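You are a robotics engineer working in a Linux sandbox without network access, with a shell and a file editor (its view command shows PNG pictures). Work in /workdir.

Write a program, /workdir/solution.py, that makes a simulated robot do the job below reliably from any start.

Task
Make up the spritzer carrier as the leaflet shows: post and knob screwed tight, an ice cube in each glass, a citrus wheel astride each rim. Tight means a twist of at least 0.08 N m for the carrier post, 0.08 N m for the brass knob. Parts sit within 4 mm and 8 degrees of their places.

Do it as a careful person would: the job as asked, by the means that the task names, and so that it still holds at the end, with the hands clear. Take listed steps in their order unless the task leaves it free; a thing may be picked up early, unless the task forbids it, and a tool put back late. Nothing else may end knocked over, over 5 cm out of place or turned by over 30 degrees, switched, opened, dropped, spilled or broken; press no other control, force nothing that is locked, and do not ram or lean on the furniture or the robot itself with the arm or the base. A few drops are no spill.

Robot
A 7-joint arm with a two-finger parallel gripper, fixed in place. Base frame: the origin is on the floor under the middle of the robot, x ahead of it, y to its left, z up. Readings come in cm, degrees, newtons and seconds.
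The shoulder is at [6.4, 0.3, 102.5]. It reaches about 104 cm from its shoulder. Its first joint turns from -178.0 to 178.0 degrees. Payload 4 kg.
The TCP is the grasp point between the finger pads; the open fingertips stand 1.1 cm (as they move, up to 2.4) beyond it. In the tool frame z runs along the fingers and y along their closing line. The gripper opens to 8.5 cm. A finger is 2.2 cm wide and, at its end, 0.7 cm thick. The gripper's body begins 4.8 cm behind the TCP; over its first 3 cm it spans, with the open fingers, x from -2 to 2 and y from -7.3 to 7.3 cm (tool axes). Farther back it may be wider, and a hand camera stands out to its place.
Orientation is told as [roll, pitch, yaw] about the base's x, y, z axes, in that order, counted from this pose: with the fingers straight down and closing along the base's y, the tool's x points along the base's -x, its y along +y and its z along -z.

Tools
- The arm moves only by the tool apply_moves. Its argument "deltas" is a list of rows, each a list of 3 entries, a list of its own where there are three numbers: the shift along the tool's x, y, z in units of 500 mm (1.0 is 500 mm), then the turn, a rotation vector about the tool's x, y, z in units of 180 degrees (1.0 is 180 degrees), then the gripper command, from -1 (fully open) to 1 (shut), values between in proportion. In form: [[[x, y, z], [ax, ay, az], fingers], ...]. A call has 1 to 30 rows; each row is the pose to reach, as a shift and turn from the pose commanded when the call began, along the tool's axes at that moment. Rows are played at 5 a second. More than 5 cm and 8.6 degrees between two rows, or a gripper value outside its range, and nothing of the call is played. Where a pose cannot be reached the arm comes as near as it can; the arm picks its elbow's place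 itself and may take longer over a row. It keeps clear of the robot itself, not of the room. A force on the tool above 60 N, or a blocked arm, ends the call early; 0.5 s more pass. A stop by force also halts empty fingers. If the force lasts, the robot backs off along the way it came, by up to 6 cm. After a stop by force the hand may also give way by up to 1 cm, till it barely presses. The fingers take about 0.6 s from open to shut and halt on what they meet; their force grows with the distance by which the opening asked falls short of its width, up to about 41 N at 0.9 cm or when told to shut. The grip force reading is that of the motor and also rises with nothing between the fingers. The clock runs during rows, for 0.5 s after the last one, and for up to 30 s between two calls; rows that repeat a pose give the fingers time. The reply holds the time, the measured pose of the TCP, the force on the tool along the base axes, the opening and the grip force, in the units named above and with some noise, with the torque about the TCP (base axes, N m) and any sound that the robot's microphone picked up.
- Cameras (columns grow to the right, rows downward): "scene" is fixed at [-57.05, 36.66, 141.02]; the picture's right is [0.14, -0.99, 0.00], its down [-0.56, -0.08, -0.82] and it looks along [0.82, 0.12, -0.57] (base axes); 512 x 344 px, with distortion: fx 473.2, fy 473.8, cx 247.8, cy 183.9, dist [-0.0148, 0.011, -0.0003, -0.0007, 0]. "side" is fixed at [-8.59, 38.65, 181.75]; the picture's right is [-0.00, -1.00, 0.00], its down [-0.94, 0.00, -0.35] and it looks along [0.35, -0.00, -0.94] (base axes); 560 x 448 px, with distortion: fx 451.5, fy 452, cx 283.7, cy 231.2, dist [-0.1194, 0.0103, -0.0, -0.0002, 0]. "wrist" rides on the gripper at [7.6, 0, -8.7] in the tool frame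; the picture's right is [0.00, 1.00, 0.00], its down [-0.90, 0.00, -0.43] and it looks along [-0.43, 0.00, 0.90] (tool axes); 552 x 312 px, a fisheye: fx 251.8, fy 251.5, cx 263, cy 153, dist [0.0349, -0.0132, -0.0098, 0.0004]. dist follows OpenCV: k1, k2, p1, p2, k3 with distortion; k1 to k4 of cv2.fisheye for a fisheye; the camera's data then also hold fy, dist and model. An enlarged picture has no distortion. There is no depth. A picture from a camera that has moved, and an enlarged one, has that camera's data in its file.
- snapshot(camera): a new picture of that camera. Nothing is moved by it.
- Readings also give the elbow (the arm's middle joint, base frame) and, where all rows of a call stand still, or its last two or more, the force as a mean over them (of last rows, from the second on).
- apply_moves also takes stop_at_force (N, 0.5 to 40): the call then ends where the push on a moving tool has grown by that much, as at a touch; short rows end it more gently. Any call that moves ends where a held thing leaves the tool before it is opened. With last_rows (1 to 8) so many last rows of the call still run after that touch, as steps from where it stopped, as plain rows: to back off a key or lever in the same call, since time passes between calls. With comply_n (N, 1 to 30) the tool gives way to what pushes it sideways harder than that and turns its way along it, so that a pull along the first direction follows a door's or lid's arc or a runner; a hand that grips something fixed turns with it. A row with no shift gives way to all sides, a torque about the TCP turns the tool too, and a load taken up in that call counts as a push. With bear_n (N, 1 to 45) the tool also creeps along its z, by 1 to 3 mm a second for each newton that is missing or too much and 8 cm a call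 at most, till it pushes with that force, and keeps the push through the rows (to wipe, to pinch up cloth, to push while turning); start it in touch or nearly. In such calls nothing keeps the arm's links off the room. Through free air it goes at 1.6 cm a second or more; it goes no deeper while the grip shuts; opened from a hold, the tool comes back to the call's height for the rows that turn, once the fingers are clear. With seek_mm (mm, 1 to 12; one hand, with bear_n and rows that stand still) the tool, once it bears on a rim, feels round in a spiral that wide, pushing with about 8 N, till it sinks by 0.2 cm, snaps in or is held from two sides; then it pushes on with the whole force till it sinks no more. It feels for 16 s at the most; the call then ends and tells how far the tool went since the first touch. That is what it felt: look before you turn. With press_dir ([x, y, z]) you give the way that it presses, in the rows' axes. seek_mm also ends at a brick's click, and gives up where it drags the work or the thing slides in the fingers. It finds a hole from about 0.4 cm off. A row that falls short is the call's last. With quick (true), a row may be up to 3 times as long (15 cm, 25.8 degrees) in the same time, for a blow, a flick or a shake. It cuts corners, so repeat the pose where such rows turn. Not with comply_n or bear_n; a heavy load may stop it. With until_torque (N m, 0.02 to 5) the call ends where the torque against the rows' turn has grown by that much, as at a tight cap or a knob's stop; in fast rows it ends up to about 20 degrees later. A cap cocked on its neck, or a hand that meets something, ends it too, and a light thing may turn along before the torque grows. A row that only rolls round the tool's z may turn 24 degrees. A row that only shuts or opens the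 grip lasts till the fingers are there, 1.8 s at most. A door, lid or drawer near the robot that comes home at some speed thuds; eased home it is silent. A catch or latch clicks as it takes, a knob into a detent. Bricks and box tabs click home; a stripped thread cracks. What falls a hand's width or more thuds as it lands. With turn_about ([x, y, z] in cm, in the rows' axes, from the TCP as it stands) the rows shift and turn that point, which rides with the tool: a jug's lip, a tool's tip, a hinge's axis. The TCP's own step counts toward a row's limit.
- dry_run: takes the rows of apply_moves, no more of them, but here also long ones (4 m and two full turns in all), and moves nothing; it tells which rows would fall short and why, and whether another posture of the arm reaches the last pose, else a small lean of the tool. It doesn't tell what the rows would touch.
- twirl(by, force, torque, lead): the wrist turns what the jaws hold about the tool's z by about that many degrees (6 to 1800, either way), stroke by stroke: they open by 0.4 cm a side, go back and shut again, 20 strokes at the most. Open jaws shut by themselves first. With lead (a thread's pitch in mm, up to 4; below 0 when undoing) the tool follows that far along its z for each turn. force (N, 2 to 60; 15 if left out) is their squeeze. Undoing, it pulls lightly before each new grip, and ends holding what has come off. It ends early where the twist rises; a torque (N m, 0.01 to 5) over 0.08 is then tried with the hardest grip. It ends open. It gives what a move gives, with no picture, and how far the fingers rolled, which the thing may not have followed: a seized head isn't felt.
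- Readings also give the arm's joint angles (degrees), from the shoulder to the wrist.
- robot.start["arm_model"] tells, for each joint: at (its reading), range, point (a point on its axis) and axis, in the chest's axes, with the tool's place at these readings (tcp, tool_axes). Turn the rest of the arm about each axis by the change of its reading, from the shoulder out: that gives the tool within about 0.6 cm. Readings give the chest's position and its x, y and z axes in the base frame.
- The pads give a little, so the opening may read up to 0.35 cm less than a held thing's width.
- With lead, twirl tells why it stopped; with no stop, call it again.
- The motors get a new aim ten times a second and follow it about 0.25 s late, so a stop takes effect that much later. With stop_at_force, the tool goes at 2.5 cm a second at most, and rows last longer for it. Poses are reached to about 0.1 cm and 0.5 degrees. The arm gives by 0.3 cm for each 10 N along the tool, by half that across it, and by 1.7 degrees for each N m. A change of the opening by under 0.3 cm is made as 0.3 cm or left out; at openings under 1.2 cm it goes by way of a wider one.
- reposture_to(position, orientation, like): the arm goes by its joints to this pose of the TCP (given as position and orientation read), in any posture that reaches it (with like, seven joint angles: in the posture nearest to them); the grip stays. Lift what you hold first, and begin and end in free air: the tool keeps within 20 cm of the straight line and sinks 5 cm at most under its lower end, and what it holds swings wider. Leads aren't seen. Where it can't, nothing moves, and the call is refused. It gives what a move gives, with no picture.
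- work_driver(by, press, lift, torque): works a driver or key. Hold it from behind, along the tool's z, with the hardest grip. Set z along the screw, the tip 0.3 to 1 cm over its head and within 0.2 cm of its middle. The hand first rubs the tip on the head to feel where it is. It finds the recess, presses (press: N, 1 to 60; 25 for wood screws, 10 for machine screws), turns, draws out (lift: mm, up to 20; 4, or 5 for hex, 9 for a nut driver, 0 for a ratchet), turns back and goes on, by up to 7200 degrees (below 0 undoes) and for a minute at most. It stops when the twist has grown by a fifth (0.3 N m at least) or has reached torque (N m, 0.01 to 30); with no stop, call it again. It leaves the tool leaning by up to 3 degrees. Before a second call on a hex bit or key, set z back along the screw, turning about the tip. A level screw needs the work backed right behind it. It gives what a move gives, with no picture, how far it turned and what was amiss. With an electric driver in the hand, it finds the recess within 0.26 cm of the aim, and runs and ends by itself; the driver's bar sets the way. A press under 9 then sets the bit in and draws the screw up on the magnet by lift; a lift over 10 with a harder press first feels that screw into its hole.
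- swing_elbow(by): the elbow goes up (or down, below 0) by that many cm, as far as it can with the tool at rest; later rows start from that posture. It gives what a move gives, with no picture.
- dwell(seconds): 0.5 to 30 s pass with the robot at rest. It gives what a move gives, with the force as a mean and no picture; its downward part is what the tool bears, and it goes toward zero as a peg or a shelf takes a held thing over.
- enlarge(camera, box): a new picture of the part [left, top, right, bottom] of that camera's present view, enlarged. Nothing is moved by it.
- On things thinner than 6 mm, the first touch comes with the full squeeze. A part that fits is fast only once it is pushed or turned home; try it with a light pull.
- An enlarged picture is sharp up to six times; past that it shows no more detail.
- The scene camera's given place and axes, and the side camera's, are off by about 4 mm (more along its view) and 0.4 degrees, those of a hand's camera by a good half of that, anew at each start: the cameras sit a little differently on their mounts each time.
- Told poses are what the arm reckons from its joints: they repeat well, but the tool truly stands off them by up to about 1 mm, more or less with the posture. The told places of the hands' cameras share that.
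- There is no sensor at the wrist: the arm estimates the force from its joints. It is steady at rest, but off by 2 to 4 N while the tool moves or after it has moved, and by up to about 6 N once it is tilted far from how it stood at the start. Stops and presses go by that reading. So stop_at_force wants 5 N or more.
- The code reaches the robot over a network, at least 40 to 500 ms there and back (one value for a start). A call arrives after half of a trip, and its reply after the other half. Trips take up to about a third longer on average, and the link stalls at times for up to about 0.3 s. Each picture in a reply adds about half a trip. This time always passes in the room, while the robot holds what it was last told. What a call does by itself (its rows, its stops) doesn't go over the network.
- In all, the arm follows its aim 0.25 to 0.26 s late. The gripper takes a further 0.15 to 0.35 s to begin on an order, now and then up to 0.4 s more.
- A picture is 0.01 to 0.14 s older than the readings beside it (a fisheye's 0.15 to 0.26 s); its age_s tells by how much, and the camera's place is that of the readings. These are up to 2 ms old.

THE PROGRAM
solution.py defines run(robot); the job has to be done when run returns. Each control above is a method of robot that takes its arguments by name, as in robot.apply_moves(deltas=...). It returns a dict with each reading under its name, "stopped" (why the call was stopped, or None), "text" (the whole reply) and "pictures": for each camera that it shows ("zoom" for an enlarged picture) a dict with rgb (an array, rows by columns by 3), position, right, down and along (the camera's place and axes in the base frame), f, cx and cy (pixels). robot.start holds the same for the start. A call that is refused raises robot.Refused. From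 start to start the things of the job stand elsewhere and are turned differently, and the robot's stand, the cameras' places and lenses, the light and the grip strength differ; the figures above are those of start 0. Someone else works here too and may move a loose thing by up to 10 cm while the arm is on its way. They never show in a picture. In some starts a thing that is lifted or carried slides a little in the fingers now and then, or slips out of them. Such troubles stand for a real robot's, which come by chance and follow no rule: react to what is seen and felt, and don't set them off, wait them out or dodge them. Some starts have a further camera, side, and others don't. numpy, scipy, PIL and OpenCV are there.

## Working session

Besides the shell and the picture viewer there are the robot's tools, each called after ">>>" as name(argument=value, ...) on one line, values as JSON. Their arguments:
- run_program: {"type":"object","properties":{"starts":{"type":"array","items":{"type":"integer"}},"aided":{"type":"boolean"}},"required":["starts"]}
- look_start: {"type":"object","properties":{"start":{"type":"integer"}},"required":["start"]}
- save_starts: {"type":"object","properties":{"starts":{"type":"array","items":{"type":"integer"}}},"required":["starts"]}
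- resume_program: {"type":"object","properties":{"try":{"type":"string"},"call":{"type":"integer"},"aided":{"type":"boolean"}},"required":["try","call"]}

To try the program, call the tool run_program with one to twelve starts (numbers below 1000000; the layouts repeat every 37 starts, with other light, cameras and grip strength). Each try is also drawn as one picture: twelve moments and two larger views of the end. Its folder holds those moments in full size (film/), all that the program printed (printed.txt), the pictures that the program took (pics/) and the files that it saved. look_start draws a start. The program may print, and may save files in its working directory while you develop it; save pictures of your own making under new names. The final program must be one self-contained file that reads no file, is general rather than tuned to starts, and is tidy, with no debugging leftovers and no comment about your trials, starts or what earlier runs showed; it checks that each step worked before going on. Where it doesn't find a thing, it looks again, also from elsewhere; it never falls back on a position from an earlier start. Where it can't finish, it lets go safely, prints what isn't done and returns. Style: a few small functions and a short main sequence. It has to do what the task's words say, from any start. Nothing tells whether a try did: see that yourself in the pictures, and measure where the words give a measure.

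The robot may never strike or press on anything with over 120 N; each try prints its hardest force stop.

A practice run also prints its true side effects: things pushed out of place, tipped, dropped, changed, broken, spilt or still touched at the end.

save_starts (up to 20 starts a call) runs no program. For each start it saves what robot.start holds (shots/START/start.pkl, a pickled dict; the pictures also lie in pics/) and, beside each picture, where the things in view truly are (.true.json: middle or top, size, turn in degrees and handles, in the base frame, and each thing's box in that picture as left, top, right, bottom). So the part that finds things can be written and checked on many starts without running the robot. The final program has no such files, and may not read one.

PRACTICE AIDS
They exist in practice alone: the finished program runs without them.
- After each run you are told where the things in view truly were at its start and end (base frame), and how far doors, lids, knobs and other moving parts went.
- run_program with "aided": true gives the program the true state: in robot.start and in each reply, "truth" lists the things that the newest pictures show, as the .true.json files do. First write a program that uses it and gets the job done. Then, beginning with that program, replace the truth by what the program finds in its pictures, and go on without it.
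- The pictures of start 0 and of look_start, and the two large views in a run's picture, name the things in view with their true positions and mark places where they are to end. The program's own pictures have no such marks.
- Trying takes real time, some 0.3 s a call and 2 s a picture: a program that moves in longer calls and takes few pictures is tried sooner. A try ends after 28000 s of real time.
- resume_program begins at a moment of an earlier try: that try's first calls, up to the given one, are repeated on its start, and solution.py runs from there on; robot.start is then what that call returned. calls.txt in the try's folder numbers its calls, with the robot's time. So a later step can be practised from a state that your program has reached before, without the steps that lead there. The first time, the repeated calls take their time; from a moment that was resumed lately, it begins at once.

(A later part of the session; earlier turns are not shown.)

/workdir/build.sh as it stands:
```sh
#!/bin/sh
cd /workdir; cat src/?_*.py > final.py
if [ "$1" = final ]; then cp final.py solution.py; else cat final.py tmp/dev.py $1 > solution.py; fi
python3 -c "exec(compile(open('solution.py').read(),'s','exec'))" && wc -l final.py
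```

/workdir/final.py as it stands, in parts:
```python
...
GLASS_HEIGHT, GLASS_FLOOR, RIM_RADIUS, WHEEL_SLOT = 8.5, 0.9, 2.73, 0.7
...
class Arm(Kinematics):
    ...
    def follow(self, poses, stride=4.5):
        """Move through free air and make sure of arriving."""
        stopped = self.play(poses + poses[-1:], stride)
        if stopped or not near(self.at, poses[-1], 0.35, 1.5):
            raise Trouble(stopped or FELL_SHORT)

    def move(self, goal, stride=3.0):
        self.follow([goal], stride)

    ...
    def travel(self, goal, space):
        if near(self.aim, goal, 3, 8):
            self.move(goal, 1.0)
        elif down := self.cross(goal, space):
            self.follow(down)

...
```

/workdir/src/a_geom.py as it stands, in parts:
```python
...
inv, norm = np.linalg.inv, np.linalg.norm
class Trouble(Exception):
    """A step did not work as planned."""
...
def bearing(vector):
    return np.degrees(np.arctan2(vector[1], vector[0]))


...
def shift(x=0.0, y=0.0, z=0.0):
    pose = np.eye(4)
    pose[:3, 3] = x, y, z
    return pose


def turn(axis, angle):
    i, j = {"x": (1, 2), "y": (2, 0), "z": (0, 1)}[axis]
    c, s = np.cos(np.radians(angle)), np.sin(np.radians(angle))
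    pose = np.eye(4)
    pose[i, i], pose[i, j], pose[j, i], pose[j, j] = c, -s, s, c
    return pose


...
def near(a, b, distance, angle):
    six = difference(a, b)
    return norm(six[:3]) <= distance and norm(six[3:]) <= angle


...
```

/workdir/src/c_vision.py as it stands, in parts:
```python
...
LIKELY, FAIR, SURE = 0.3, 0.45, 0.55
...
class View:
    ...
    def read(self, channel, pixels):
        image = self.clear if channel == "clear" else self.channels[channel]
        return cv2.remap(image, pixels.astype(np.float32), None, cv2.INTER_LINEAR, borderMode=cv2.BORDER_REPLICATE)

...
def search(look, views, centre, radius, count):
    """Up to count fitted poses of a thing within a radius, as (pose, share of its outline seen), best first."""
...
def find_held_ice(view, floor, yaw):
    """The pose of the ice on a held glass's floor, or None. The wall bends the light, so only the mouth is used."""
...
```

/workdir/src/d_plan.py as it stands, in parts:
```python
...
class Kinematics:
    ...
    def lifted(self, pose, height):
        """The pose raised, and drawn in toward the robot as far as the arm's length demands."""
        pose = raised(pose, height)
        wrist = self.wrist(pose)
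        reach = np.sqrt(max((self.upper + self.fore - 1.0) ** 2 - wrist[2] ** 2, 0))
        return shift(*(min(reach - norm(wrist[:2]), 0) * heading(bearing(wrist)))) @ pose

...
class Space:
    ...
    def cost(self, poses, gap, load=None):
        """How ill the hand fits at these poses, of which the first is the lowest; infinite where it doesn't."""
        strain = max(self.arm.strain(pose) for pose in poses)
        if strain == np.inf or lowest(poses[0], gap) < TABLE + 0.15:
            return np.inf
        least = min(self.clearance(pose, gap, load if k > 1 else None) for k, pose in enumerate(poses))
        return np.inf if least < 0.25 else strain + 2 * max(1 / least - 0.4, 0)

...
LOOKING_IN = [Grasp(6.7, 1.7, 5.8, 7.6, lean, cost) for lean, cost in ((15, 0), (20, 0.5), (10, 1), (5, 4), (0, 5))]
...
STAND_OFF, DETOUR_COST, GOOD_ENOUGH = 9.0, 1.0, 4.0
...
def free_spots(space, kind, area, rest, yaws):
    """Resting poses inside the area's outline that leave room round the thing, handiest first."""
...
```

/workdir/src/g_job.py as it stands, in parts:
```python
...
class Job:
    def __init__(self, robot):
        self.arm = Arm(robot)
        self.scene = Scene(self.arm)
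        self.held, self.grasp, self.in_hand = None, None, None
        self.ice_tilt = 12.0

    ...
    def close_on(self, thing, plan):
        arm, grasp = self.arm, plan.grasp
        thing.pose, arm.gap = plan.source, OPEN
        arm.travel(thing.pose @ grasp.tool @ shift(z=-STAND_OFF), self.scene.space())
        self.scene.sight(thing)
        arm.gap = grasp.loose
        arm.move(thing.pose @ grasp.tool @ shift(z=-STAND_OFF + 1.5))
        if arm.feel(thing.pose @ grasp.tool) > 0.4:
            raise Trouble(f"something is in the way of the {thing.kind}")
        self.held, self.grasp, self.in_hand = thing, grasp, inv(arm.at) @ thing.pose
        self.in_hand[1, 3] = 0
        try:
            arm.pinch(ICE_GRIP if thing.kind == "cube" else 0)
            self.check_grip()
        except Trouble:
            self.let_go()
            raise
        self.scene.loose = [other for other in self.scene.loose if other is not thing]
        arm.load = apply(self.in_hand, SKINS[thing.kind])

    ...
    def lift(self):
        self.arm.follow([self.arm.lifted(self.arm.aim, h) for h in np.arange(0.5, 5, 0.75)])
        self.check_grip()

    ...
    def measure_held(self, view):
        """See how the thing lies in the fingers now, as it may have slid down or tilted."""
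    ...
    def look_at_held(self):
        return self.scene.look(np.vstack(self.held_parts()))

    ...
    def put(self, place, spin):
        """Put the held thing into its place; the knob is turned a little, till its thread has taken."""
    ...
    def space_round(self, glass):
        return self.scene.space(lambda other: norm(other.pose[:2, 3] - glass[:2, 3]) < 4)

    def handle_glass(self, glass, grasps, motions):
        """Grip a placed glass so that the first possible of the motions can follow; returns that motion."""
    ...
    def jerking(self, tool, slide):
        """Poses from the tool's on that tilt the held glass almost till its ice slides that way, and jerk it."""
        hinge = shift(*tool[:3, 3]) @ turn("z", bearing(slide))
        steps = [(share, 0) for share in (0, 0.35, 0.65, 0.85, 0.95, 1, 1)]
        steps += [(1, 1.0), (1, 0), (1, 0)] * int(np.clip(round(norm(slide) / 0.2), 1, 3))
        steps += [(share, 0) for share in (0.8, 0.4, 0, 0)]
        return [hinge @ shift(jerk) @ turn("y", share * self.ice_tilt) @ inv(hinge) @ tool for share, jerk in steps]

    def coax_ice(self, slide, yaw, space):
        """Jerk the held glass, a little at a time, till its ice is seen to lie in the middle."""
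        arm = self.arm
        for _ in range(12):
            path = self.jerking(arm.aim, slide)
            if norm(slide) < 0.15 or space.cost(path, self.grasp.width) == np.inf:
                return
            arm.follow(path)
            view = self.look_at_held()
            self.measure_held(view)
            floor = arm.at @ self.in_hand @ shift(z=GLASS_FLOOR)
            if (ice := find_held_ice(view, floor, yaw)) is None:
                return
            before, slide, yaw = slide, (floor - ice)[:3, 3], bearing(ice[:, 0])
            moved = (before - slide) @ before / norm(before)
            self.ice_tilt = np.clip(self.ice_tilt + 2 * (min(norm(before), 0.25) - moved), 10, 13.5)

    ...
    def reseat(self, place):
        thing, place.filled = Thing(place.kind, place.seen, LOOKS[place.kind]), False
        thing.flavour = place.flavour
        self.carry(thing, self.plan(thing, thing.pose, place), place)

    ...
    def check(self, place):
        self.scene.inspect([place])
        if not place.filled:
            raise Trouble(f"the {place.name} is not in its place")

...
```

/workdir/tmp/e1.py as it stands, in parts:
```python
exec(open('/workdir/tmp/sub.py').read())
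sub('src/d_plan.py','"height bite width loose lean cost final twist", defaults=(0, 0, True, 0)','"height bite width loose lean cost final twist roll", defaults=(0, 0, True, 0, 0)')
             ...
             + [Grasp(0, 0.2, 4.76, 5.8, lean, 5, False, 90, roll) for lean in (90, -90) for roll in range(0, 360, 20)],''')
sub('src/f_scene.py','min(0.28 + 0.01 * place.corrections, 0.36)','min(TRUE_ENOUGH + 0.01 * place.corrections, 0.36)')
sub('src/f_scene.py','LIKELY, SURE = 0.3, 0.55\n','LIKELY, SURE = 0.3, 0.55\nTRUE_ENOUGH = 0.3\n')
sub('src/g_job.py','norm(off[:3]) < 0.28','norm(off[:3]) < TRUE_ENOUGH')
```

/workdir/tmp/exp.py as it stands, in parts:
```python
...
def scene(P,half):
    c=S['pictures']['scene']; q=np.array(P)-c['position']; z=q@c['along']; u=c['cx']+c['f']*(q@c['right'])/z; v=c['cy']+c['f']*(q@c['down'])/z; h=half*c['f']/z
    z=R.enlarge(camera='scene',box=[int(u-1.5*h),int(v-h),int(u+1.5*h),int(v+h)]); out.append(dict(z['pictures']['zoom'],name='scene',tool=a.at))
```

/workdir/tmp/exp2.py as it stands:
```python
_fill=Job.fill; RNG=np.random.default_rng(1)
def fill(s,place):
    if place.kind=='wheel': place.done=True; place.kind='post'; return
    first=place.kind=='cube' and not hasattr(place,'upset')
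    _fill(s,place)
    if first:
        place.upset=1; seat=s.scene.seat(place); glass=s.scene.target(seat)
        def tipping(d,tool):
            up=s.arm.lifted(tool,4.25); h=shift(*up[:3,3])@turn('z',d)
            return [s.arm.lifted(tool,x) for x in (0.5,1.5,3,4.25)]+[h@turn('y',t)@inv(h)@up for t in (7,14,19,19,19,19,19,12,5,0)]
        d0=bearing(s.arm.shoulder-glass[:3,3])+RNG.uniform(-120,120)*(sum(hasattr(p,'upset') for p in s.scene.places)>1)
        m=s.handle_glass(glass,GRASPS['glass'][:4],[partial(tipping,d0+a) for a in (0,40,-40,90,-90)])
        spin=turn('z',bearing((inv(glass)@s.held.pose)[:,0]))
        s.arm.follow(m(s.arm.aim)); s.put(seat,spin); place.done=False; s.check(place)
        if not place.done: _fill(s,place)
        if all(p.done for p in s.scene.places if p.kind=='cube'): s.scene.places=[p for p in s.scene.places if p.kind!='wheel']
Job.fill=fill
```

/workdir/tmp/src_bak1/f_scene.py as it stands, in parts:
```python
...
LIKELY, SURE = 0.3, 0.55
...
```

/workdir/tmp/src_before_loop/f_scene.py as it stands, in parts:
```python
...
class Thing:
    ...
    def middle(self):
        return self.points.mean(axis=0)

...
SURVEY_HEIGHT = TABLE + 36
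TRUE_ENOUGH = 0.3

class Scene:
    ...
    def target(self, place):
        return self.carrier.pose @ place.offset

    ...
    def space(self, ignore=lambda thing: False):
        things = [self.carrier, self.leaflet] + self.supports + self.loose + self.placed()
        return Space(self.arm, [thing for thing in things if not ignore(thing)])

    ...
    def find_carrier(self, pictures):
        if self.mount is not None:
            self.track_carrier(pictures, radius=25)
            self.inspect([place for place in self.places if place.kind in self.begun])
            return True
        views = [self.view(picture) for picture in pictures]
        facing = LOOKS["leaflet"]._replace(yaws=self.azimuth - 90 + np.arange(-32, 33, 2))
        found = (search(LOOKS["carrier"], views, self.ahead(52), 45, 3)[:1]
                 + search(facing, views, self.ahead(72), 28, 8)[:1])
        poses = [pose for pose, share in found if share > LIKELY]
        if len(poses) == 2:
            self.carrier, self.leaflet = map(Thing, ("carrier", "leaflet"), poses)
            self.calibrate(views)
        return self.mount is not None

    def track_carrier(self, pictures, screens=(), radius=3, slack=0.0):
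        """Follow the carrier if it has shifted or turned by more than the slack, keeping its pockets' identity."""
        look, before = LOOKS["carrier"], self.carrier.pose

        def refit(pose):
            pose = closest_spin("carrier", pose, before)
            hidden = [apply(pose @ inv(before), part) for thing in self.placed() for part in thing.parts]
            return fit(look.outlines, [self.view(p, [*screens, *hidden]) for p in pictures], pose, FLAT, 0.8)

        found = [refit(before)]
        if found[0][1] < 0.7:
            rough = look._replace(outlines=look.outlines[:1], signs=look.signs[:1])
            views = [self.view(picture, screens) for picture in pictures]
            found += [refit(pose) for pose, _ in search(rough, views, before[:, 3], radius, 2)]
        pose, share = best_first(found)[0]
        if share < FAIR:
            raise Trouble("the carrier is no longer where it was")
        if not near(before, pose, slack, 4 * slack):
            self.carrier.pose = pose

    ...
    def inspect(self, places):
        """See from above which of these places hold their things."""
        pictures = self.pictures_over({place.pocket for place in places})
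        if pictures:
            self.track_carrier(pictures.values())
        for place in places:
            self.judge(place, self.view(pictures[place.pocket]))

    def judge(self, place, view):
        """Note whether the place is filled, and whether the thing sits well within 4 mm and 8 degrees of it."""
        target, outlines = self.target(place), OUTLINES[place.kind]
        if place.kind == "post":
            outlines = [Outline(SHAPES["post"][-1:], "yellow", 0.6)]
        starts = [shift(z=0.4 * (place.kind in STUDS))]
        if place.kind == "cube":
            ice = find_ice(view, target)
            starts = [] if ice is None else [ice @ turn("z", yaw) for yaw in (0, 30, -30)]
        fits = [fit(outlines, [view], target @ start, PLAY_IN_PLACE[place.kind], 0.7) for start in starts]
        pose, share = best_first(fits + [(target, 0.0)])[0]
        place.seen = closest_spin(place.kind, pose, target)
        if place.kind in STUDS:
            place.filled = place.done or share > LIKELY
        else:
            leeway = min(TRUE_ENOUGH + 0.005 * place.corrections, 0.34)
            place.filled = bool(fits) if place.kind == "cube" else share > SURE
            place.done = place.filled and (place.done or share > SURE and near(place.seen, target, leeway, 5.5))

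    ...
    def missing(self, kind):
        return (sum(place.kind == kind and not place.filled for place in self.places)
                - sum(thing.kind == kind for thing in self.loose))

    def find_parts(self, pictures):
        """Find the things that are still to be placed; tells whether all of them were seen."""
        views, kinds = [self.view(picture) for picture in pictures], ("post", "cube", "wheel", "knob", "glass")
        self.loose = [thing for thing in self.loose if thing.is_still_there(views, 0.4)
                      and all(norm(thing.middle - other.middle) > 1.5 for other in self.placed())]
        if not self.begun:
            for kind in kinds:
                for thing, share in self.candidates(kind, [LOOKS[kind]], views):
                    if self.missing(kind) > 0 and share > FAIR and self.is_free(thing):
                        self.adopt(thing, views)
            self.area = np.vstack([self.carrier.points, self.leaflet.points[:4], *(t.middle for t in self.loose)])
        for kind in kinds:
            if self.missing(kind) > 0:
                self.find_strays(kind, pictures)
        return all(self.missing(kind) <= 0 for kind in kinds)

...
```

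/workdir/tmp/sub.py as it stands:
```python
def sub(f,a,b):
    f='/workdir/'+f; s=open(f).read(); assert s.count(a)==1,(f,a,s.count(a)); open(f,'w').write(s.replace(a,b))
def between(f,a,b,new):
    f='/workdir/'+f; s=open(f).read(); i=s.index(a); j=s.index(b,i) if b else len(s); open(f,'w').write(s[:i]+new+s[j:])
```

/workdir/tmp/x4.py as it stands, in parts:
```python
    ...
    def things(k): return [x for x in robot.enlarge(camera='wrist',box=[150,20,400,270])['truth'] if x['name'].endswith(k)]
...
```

View /workdir/tmp/a.png

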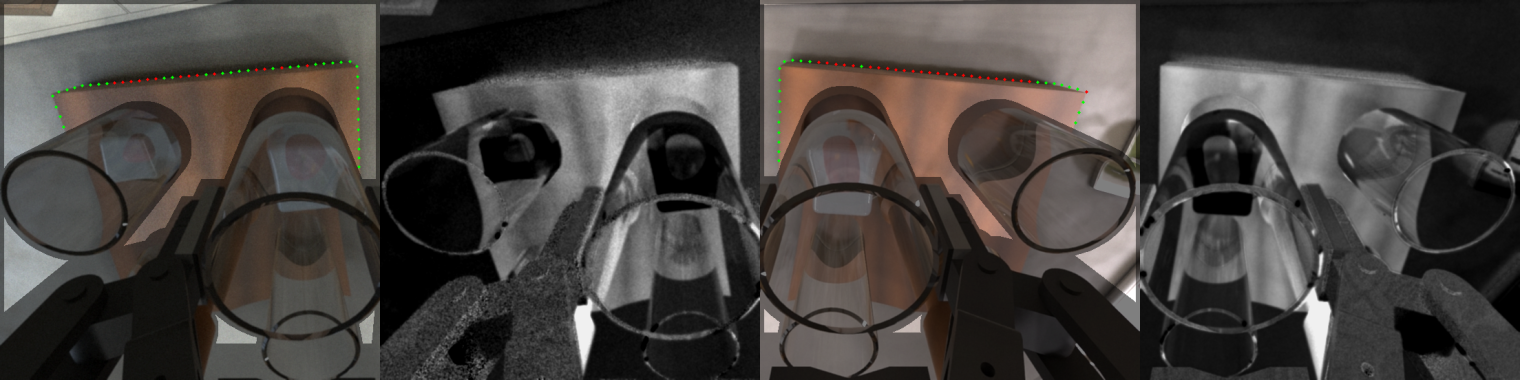

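```bash
cd /workdir; cat > tmp/ed.py <<'E'
exec(open('tmp/sub.py').read())
sub('src/f_scene.py','''        if share < FAIR:
            raise Trouble("the carrier is no longer where it was")''','''        if share < (LIKELY if near(before, pose, 0.5, 2) else FAIR):
            raise Trouble("the carrier is no longer where it was")''')
sub('src/g_job.py','''arm.travel(thing.pose @ grasp.tool @ shift(z=-STAND_OFF), self.scene.space())''','''arm.travel(arm.lifted(thing.pose @ grasp.tool @ shift(z=-STAND_OFF), 0), self.scene.space())''')
sub('src/g_job.py','''arm.move(thing.pose @ grasp.tool @ shift(z=-STAND_OFF + 1.5))''','''arm.move(arm.lifted(thing.pose @ grasp.tool @ shift(z=-STAND_OFF + 1.5), 0))''')
sub('src/g_job.py','self.ice_tilt = 12.0','self.ice_tilt = 10.5')
sub('src/g_job.py','for _ in range(12):\n            path','for _ in range(20):\n            path')
sub('src/g_job.py','''            self.ice_tilt = np.clip(self.ice_tilt + 2 * (min(norm(before), 0.25) - moved), 10, 13.5)''','''            self.ice_tilt = np.clip(self.ice_tilt + 3 * np.clip(0.1 - moved, -0.3, 0.1), 9, 13)''')
sub('src/g_job.py','''        arm = self.arm
        for _ in range(20):
            path = self.jerking(arm.aim, slide)
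''','''        arm, hover = self.arm, self.arm.aim
        for _ in range(20):
            path = self.jerking(hover, slide)
''')
sub('src/f_scene.py','''leeway = min(TRUE_ENOUGH + 0.005 * place.corrections, 0.34)''','''leeway = min(TRUE_ENOUGH + 0.015 * place.corrections, 0.34)''')
sub('src/f_scene.py','TRUE_ENOUGH = 0.3','TRUE_ENOUGH = 0.27')
E
python3 tmp/ed.py; ./build.sh tmp/exp2.py; sed -n '/    def jerking/,/    def correct/p' src/g_job.py; grep -n "lifted\|STAND_OFF" src/d_plan.py
```

```text
1547 final.py
    def jerking(self, tool, slide):
        """Poses from the tool's on that tilt the held glass almost till its ice slides that way, and jerk it."""
        hinge = shift(*tool[:3, 3]) @ turn("z", bearing(slide))
        steps = [(share, 0) for share in (0, 0.35, 0.65, 0.85, 0.95, 1, 1)]
        steps += [(1, 1.0), (1, 0), (1, 0)] * int(np.clip(round(norm(slide) / 0.2), 1, 3))
        steps += [(share, 0) for share in (0.8, 0.4, 0, 0)]
        return [hinge @ shift(jerk) @ turn("y", share * self.ice_tilt) @ inv(hinge) @ tool for share, jerk in steps]

    def coax_ice(self, slide, yaw, space):
        """Jerk the held glass, a little at a time, till its ice is seen to lie in the middle."""
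        arm, hover = self.arm, self.arm.aim
        for _ in range(20):
            path = self.jerking(hover, slide)
            if norm(slide) < 0.15 or space.cost(path, self.grasp.width) == np.inf:
                return
            arm.follow(path)
            view = self.look_at_held()
            self.measure_held(view)
            floor = arm.at @ self.in_hand @ shift(z=GLASS_FLOOR)
            if (ice := find_held_ice(view, floor, yaw)) is None:
                return
            before, slide, yaw = slide, (floor - ice)[:3, 3], bearing(ice[:, 0])
            moved = (before - slide) @ before / norm(before)
            self.ice_tilt = np.clip(self.ice_tilt + 3 * np.clip(0.1 - moved, -0.3, 0.1), 9, 13)

    def centre_ice(self, place):
        """Lift the glass and shake its ice to the middle: over its pocket, or else over a free spot of the table."""
        arm, scene, seat = self.arm, self.scene, self.scene.seat(place)
        glass, slide = scene.target(seat), (scene.target(place) - place.seen)[:3, 3]
        space = self.space_round(glass)

        def shaking(spot, tool):
            return self.jerking(arm.lifted(spot @ inv(glass) @ tool, 4.25), slide)

        spots = islice(free_spots(space, "glass", scene.area, shift(), (0,)), 4)
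        spots = chain([glass], (shift(*(spot - glass)[:3, 3]) @ glass for spot in spots))
        hover = self.handle_glass(glass, LOOKING_IN, (partial(shaking, spot) for spot in spots))(arm.aim)[0]
        spin = turn("z", bearing((inv(glass) @ self.held.pose)[:, 0]))
        self.lift()
        arm.travel(hover, scene.space())
        self.coax_ice(slide, bearing(place.seen[:, 0]), space)
        self.put(seat, spin)

    def reseat(self, place):
        thing, place.filled = Thing(place.kind, place.seen, LOOKS[place.kind]), False
        thing.flavour = place.flavour
        self.carry(thing, self.plan(thing, thing.pose, place), place)

    def correct(self, place):
40:    def lifted(self, pose, height):
49:        above = [self.lifted(pose, h) for h in np.linspace(0, height, max(int(height / 2.5 + 1.9), 1))[1:]]
196:STAND_OFF, DETOUR_COST, GOOD_ENOUGH = 9.0, 1.0, 4.0
214:            poses = [tool] + [space.arm.lifted(tool, h) for h in (3, 7, 12, 18)]
217:                cost = max(cost, space.cost([tool @ shift(z=-d) for d in (2, 5, STAND_OFF)], grasp.loose))
295:            path += [space.arm.lifted(pose, height) for pose in (tool, path[-1]) for height in (3, 8)]
```

```bash
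cd /workdir; cat > tmp/ed.py <<'E'
exec(open('tmp/sub.py').read())
between('src/g_job.py','    def coax_ice(','    def reseat(','''    def coax_ice(self, slide, yaw, space):
        """Jerk the held glass, a little at a time, till its ice is seen to lie in the middle."""
        arm, hover = self.arm, self.arm.aim
        for _ in range(20):
            arm.follow(self.jerking(hover, slide))
            view = self.look_at_held()
            self.measure_held(view)
            floor = arm.at @ self.in_hand @ shift(z=GLASS_FLOOR)
            if (ice := find_held_ice(view, floor, yaw)) is None:
                return
            before, slide, yaw = slide, (floor - ice)[:3, 3], bearing(ice[:, 0])
            moved = (before - slide) @ before / norm(before)
            self.ice_tilt = np.clip(self.ice_tilt + 3 * np.clip(0.1 - moved, -0.3, 0.1), 9, 13)
            if norm(slide) < 0.14 or space.cost(self.jerking(hover, slide), self.grasp.width) == np.inf:
                return

    def centre_ice(self, place):
        """Lift the glass and shake its ice to the middle: over its pocket, or else over a free spot of the table."""
        arm, scene, seat = self.arm, self.scene, self.scene.seat(place)
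        glass, slide = scene.target(seat), (scene.target(place) - place.seen)[:3, 3]
        space = self.space_round(glass)

        def shaking(spot, tool):
            return self.jerking(arm.lifted(shift(*(spot - glass)[:3, 3]) @ tool, 4.25), slide)

        spots = chain([glass], islice(free_spots(space, "glass", scene.area, shift(), (0,)), 4))
        motion = self.handle_glass(glass, LOOKING_IN, (partial(shaking, spot) for spot in spots))
        hover, spin = motion(arm.aim)[0], bearing((inv(glass) @ self.held.pose)[:, 0])
        self.lift()
        arm.travel(hover, scene.space())
        self.coax_ice(slide, bearing(place.seen[:, 0]), space)
        self.put(seat, turn("z", spin))

''')
sub('src/g_job.py','''        self.scene.inspect([place])
''','''        self.scene.inspect([other for other in self.scene.places if other.pocket == place.pocket])
''')
sub('src/f_scene.py','''            self.inspect([place for place in self.places if place.kind in self.begun])
''','''            self.inspect(self.places)
''')
sub('src/f_scene.py','''        """See from above which of these places hold their things."""
''','''        """See from above which of these places hold their things, as far as the job has come."""
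        places = [place for place in places if place.kind in self.begun]
''')
sub('src/f_scene.py','''        for kind in kinds:
            if self.missing(kind) > 0:
                self.find_strays''','''        for kind in sorted(kinds, key="cube".__eq__):
            if self.missing(kind) > 0:
                self.find_strays''')
sub('src/f_scene.py','''sorted(kinds, key="cube".__eq__):''','''("post", "wheel", "knob", "glass", "cube"):''')
s=open('tmp/exp2.py').read().replace("        m=s.handle_glass","        place.done=False\n        m=s.handle_glass"); open('tmp/exp2.py','w').write(s)
E
python3 tmp/ed.py; ./build.sh tmp/exp2.py
cat > tmp/ice.sh <<'E'
for f in runs/$1_start*/log.txt; do echo == $f; grep -E "centre_ice|find_held_ice|judge cube|close_on glass|TROUBLE" $f | awk '/centre_ice/{p=1} p' | python3 -c "
import sys,re,numpy as np
o=''
for l in sys.stdin:
    if l.strip()=='centre_ice': o+='\nC'; st=1
    elif 'close_on glass' in l and st==1: o+=' lean'+l.split('7.6,')[1].split(',')[0]+' c'+l.split('cost ')[1][:3]; st=2
    elif 'find_held_ice' in l: m=re.search(r'tilt (\S+) (None|\[.*?\])',l); o+=' %s:%s'%(m[1],m[2] if m[2]=='None' else '%d'%(100*np.hypot(*map(float,m[2][1:-1].split()))))
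    elif 'judge cube' in l and st==2: v=list(map(float,re.search(r'off \[(.*?)\]',l)[1].split())); o+=' J%.2f/%d'%(np.hypot(*v[:2]),v[5]); st=0
    elif 'TROUBLE' in l: o+=' '+l.strip()[11:70]
print(o.strip())"; done
E
```

```text
1546 final.py
```

>>> run_program(starts=[149,178,168,169])

```text
start 149: the program ran to its end; ended at 1446 s after 595 calls; force stops 0; side effects: none; picture: runs/078_start149/film.png
truly, at the start (base frame, cm): spritzer carrier middle [42.8, 54.9, 76.0], turned 38.0 degrees; spritzer glass middle [23.5, 45.1, 78.2], turned -132.0 degrees; berry ice cube middle [46.9, 22.7, 75.9], turned -54.0 degrees; lime wheel middle [58.4, 43.8, 76.9], turned 49.0 degrees; spritzer glass middle [11.1, 59.1, 78.2], turned 6.0 degrees; berry ice cube middle [50.9, 18.3, 75.9], turned -50.0 degrees; lemon wheel middle [62.3, 40.4, 76.9], turned 49.0 degrees; spritzer glass middle [24.5, 61.0, 78.2], turned 19.0 degrees; berry ice cube middle [51.4, 26.8, 75.9], turned -46.0 degrees; lime wheel middle [66.3, 37.0, 76.9], turned 49.0 degrees; spritzer glass middle [22.3, 78.5, 78.2], turned -22.0 degrees; berry ice cube middle [55.4, 22.3, 75.9], turned -42.0 degrees; lemon wheel middle [70.2, 33.6, 76.9], turned 49.0 degrees; carrier post middle [15.9, 69.5, 75.4], turned 121.0 degrees; brass knob middle [34.1, 77.0, 75.6], turned -172.0 degrees; ice dish middle [51.1, 22.5, 74.6], turned -48.0 degrees
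truly, at the end (base frame, cm): spritzer carrier middle [42.8, 55.1, 76.0], turned 38.0 degrees; spritzer glass middle [43.7, 62.8, 79.4], turned -92.0 degrees; berry ice cube middle [41.9, 47.6, 77.5], turned 129.0 degrees; lime wheel middle [58.4, 43.8, 76.9], turned 49.0 degrees; spritzer glass middle [50.5, 54.2, 79.4], turned 134.0 degrees; berry ice cube middle [50.3, 54.3, 77.5], turned -145.0 degrees; lemon wheel middle [62.3, 40.4, 76.9], turned 49.0 degrees; spritzer glass middle [35.2, 56.0, 79.4], turned 58.0 degrees; berry ice cube middle [35.1, 56.0, 77.5], turned -145.0 degrees; lime wheel middle [66.4, 36.9, 76.9], turned 64.0 degrees; spritzer glass middle [41.9, 47.6, 79.4], turned -16.0 degrees; berry ice cube middle [43.6, 62.7, 77.5], turned -52.0 degrees; lemon wheel middle [70.2, 33.6, 76.9], turned 49.0 degrees; carrier post middle [42.8, 55.1, 83.6], turned -102.0 degrees; brass knob middle [42.8, 55.1, 91.0], turned -104.0 degrees; leaflet middle [65.0, 65.8, 87.3], turned -48.0 degrees
10 done 859 s  ['centre_ice', 'turn_ice', 'centre_ice', 'centre_ice', 'cube:line_up the thing has slipped from the fingers', 'centre_ice', 'centre_ice', 'turn_ice', 'centre_ice'] c 0.16/-1 c 0.14/-3 c 0.10/0 c 0.12/-3

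start 178: the program ran to its end; ended at 1279 s after 496 calls; force stops 0; side effects: none; picture: runs/078_start178/film.png
truly, at the start (base frame, cm): spritzer carrier middle [44.6, 54.1, 76.0], turned 42.0 degrees; spritzer glass middle [33.0, 38.9, 78.2], turned -84.0 degrees; berry ice cube middle [48.5, 27.0, 75.9], turned -75.0 degrees; lime wheel middle [60.8, 41.5, 76.9], turned 36.0 degrees; spritzer glass middle [23.5, 81.5, 78.2], turned -178.0 degrees; berry ice cube middle [50.6, 21.4, 75.9], turned -71.0 degrees; lemon wheel middle [63.8, 37.3, 76.9], turned 36.0 degrees; spritzer glass middle [28.2, 69.0, 78.2], turned -177.0 degrees; berry ice cube middle [54.0, 29.1, 75.9], turned -67.0 degrees; lime wheel middle [66.9, 33.1, 76.9], turned 36.0 degrees; spritzer glass middle [18.0, 66.1, 78.2], turned 53.0 degrees; berry ice cube middle [56.2, 23.5, 75.9], turned -63.0 degrees; lemon wheel middle [69.9, 28.9, 76.9], turned 36.0 degrees; carrier post middle [35.7, 75.1, 75.4], turned 137.0 degrees; brass knob middle [24.0, 47.2, 75.6], turned -166.0 degrees
truly, at the end (base frame, cm): spritzer carrier middle [44.6, 54.2, 76.0], turned 39.0 degrees; spritzer glass middle [45.5, 61.8, 79.4], turned -48.0 degrees; berry ice cube middle [37.2, 55.0, 77.5], turned 39.0 degrees; lime wheel middle [60.8, 41.5, 76.9], turned 36.0 degrees; spritzer glass middle [43.8, 46.6, 79.4], turned -152.0 degrees; berry ice cube middle [52.3, 53.4, 77.5], turned 128.0 degrees; lemon wheel middle [63.8, 37.3, 76.9], turned 36.0 degrees; spritzer glass middle [52.2, 53.5, 79.4], turned -79.0 degrees; berry ice cube middle [43.9, 46.5, 77.5], turned 44.0 degrees; lime wheel middle [66.9, 33.1, 76.9], turned 36.0 degrees; spritzer glass middle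 [37.1, 55.0, 79.4], turned -18.0 degrees; berry ice cube middle [45.4, 61.8, 77.5], turned -57.0 degrees; lemon wheel middle [69.9, 28.9, 76.9], turned 36.0 degrees; carrier post middle [44.6, 54.2, 83.6], turned 167.0 degrees; brass knob middle [44.6, 54.2, 91.0], turned -94.0 degrees; leaflet middle [60.7, 72.0, 87.3], turned -45.0 degrees
10 done 735 s  ['make_room', 'post:sight the post is no longer where it was', 'centre_ice', 'centre_ice', 'centre_ice', 'centre_ice'] c 0.13/-5 c 0.15/1 c 0.14/5 c 0.11/-0

start 168: the program ran to its end; ended at 1165 s after 435 calls; force stops 0; side effects: none; picture: runs/078_start168/film.png
truly, at the start (base frame, cm): spritzer carrier middle [49.8, 42.3, 76.0], turned 45.0 degrees; spritzer glass middle [30.9, 45.5, 78.2], turned -164.0 degrees; berry ice cube middle [56.4, 15.3, 75.9], turned -86.0 degrees; lime wheel middle [68.7, 28.1, 76.9], turned 44.0 degrees; spritzer glass middle [34.2, 29.1, 78.2], turned -115.0 degrees; berry ice cube middle [57.5, 9.3, 75.9], turned -82.0 degrees; lemon wheel middle [72.3, 24.4, 76.9], turned 44.0 degrees; spritzer glass middle [35.6, 53.1, 78.2], turned 44.0 degrees; berry ice cube middle [62.3, 16.3, 75.9], turned -78.0 degrees; lime wheel middle [76.0, 20.7, 76.9], turned 44.0 degrees; spritzer glass middle [25.3, 65.1, 78.2], turned 137.0 degrees; berry ice cube middle [63.4, 10.4, 75.9], turned -74.0 degrees; lemon wheel middle [79.6, 16.9, 76.9], turned 44.0 degrees; carrier post middle [39.8, 62.9, 75.4], turned -80.0 degrees; brass knob middle [22.7, 39.2, 75.6], turned -92.0 degrees; ice dish middle [59.9, 12.8, 74.6], turned -80.0 degrees
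truly, at the end (base frame, cm): spritzer carrier middle [49.8, 42.3, 76.0], turned 40.0 degrees; spritzer glass middle [50.5, 50.0, 79.4], turned 117.0 degrees; berry ice cube middle [42.3, 42.9, 77.5], turned -139.0 degrees; lime wheel middle [68.7, 28.1, 76.9], turned 44.0 degrees; spritzer glass middle [57.5, 41.7, 79.4], turned -165.0 degrees; berry ice cube middle [57.6, 41.6, 77.5], turned 135.0 degrees; lemon wheel middle [72.3, 24.4, 76.9], turned 44.0 degrees; spritzer glass middle [42.2, 42.9, 79.4], turned 83.0 degrees; berry ice cube middle [49.4, 34.6, 77.5], turned -45.0 degrees; lime wheel middle [76.0, 20.7, 76.9], turned 44.0 degrees; spritzer glass middle [49.3, 34.7, 79.4], turned 163.0 degrees; berry ice cube middle [50.5, 49.9, 77.5], turned -49.0 degrees; lemon wheel middle [79.6, 16.9, 76.9], turned 44.0 degrees; carrier post middle [49.8, 42.3, 83.6], turned -59.0 degrees; brass knob middle [49.8, 42.3, 91.0], turned 28.0 degrees; leaflet middle [67.8, 57.9, 87.3], turned -45.0 degrees
10 done 663 s  ['centre_ice', 'centre_ice', 'centre_ice', 'centre_ice', 'centre_ice'] c 0.01/1 c 0.06/1 c 0.16/4 c 0.12/4

start 169: the program ran to its end; ended at 1248 s after 519 calls; force stops 0; side effects: none; picture: runs/078_start169/film.png
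truly, at the start (base frame, cm): spritzer carrier middle [37.4, 45.8, 76.0], turned -141.0 degrees; spritzer glass middle [9.2, 55.4, 78.2], turned -112.0 degrees; berry ice cube middle [40.5, 19.2, 75.9], turned -54.0 degrees; lime wheel middle [55.9, 35.9, 76.9], turned 24.0 degrees; spritzer glass middle [19.1, 63.4, 78.2], turned 33.0 degrees; berry ice cube middle [44.6, 14.7, 75.9], turned -50.0 degrees; lemon wheel middle [58.0, 31.1, 76.9], turned 24.0 degrees; spritzer glass middle [16.8, 38.5, 78.2], turned 53.0 degrees; berry ice cube middle [45.0, 23.2, 75.9], turned -46.0 degrees; lime wheel middle [60.1, 26.4, 76.9], turned 24.0 degrees; spritzer glass middle [27.5, 67.4, 78.2], turned -145.0 degrees; berry ice cube middle [49.0, 18.8, 75.9], turned -42.0 degrees; lemon wheel middle [62.2, 21.6, 76.9], turned 24.0 degrees; carrier post middle [4.7, 73.3, 75.4], turned -16.0 degrees; brass knob middle [22.0, 52.0, 75.6], turned 148.0 degrees; ice dish middle [44.8, 19.0, 74.6], turned -48.0 degrees
truly, at the end (base frame, cm): spritzer carrier middle [37.4, 45.7, 76.0], turned -147.0 degrees; spritzer glass middle [39.1, 53.2, 79.4], turned -79.0 degrees; berry ice cube middle [35.9, 38.4, 77.5], turned 31.0 degrees; lime wheel middle [55.9, 35.9, 76.9], turned 24.0 degrees; spritzer glass middle [30.0, 47.4, 79.4], turned 57.0 degrees; berry ice cube middle [29.9, 47.4, 77.5], turned -57.0 degrees; lemon wheel middle [58.0, 31.1, 76.9], turned 24.0 degrees; spritzer glass middle [44.9, 44.2, 79.4], turned 90.0 degrees; berry ice cube middle [44.9, 44.2, 77.5], turned -56.0 degrees; lime wheel middle [60.1, 26.4, 76.9], turned 24.0 degrees; spritzer glass middle [35.8, 38.4, 79.4], turned -133.0 degrees; berry ice cube middle [39.0, 53.1, 77.5],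 turned -55.0 degrees; lemon wheel middle [62.2, 21.6, 76.9], turned 24.0 degrees; carrier post middle [37.4, 45.7, 83.6], turned -178.0 degrees; brass knob middle [37.4, 45.7, 91.0], turned 158.0 degrees; leaflet middle [54.8, 63.8, 87.3], turned -44.0 degrees
10 done 703 s  ['post:sight the post is no longer where it was', 'post:line_up the thing has slipped from the fingers', 'centre_ice', 'centre_ice', 'centre_ice', 'turn_ice', 'centre_ice', 'centre_ice'] c 0.14/2 c 0.15/0 c 0.08/-1 c 0.05/2
```

```bash
cd /workdir && ./build.sh && wc -l final.py && sh tmp/ice.sh 078 | head -80
```

```text
1546 final.py
1546 final.py
== runs/078_start149/log.txt
C lean 10 c3.5 10.5:59 10.6:23 9.7:20 9.9:19 10.2:18 10.4:59 9.5:58 9.8:55 10.0:55 10.3:51 10.5:50 10.8:44 10.9:37 11.0:33 11.2:26 11.3:21 11.4:18 11.6:8 J0.14/-5
C lean 10 c3.5 11.6:6 J0.09/-4
C lean 15 c0.9 10.7:57 11.0:56 11.3:56 11.6:20 10.7:20 11.0:18 11.2:21 11.5:11 J0.10/-3 line_up the thing has slipped from the fingers
C lean 15 c0.3 11.5:49 11.4:39 11.4:27 10.5:26 10.8:19 10.9:21 11.2:17 11.3:7 J0.16/-2
C lean 15 c0.3 10.9:25 10.2:22 10.5:22 10.7:10 J0.02/31
C lean 15 c0.3 10.7:47 10.7:42 10.9:39 11.1:36 11.3:14 10.9:14 11.2:4 J0.05/0
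== runs/078_start168/log.txt
C lean 10 c3.5 10.5:15 9.6:12 J0.03/1
C lean 15 c0.3 9.8:45 9.8:39 9.9:26 9.8:18 9.9:11 J0.12/0
C lean 15 c0.5 10.0:69 10.3:68 10.6:74 10.9:60 10.8:58 11.0:47 11.0:41 11.1:39 11.3:36 11.5:34 11.8:14 11.5:13 J0.14/4
C lean 15 c0.3 11.7:37 10.8:32 11.0:14 10.1:3 J0.06/0
C lean 15 c0.3 10.0:61 9.9:57 10.1:28 9.5:27 9.8:14 9.7:6 J0.13/4
== runs/078_start169/log.txt
C lean 15 c1.4 10.5:8 J0.13/2
C lean 15 c0.5 9.6:53 9.7:54 10.0:45 10.1:46 10.4:44 10.6:33 10.6:22 10.5:21 10.8:18 11.0:3 J0.07/1
C lean 15 c0.3 10.9:15 10.0:11 J0.08/8
C lean 15 c0.3 10.2:59 10.3:38 10.0:38 10.3:27 10.3:20 10.4:11 J0.15/0
C lean 15 c0.5 10.4:32 9.8:23 9.9:17 10.0:6 J0.10/-1
== runs/078_start178/log.txt
C lean 10 c3.5 10.5:49 10.2:39 10.2:35 10.4:31 10.6:26 10.7:20 10.8:10 J0.15/-5
C lean 15 c0.9 10.8:58 10.9:56 11.1:46 11.1:36 11.1:36 11.4:25 11.4:13 J0.08/0
C lean 15 c0.3 11.3:20 10.4:19 10.7:18 10.9:41 10.0:28 10.0:30 10.3:30 10.6:17 10.5:19 10.8:7 J0.16/0
C lean 15 c0.3 10.7:49 10.6:50 10.9:45 11.1:38 11.2:37 11.4:33 11.6:30 11.8:22 11.9:13 J0.15/5
```

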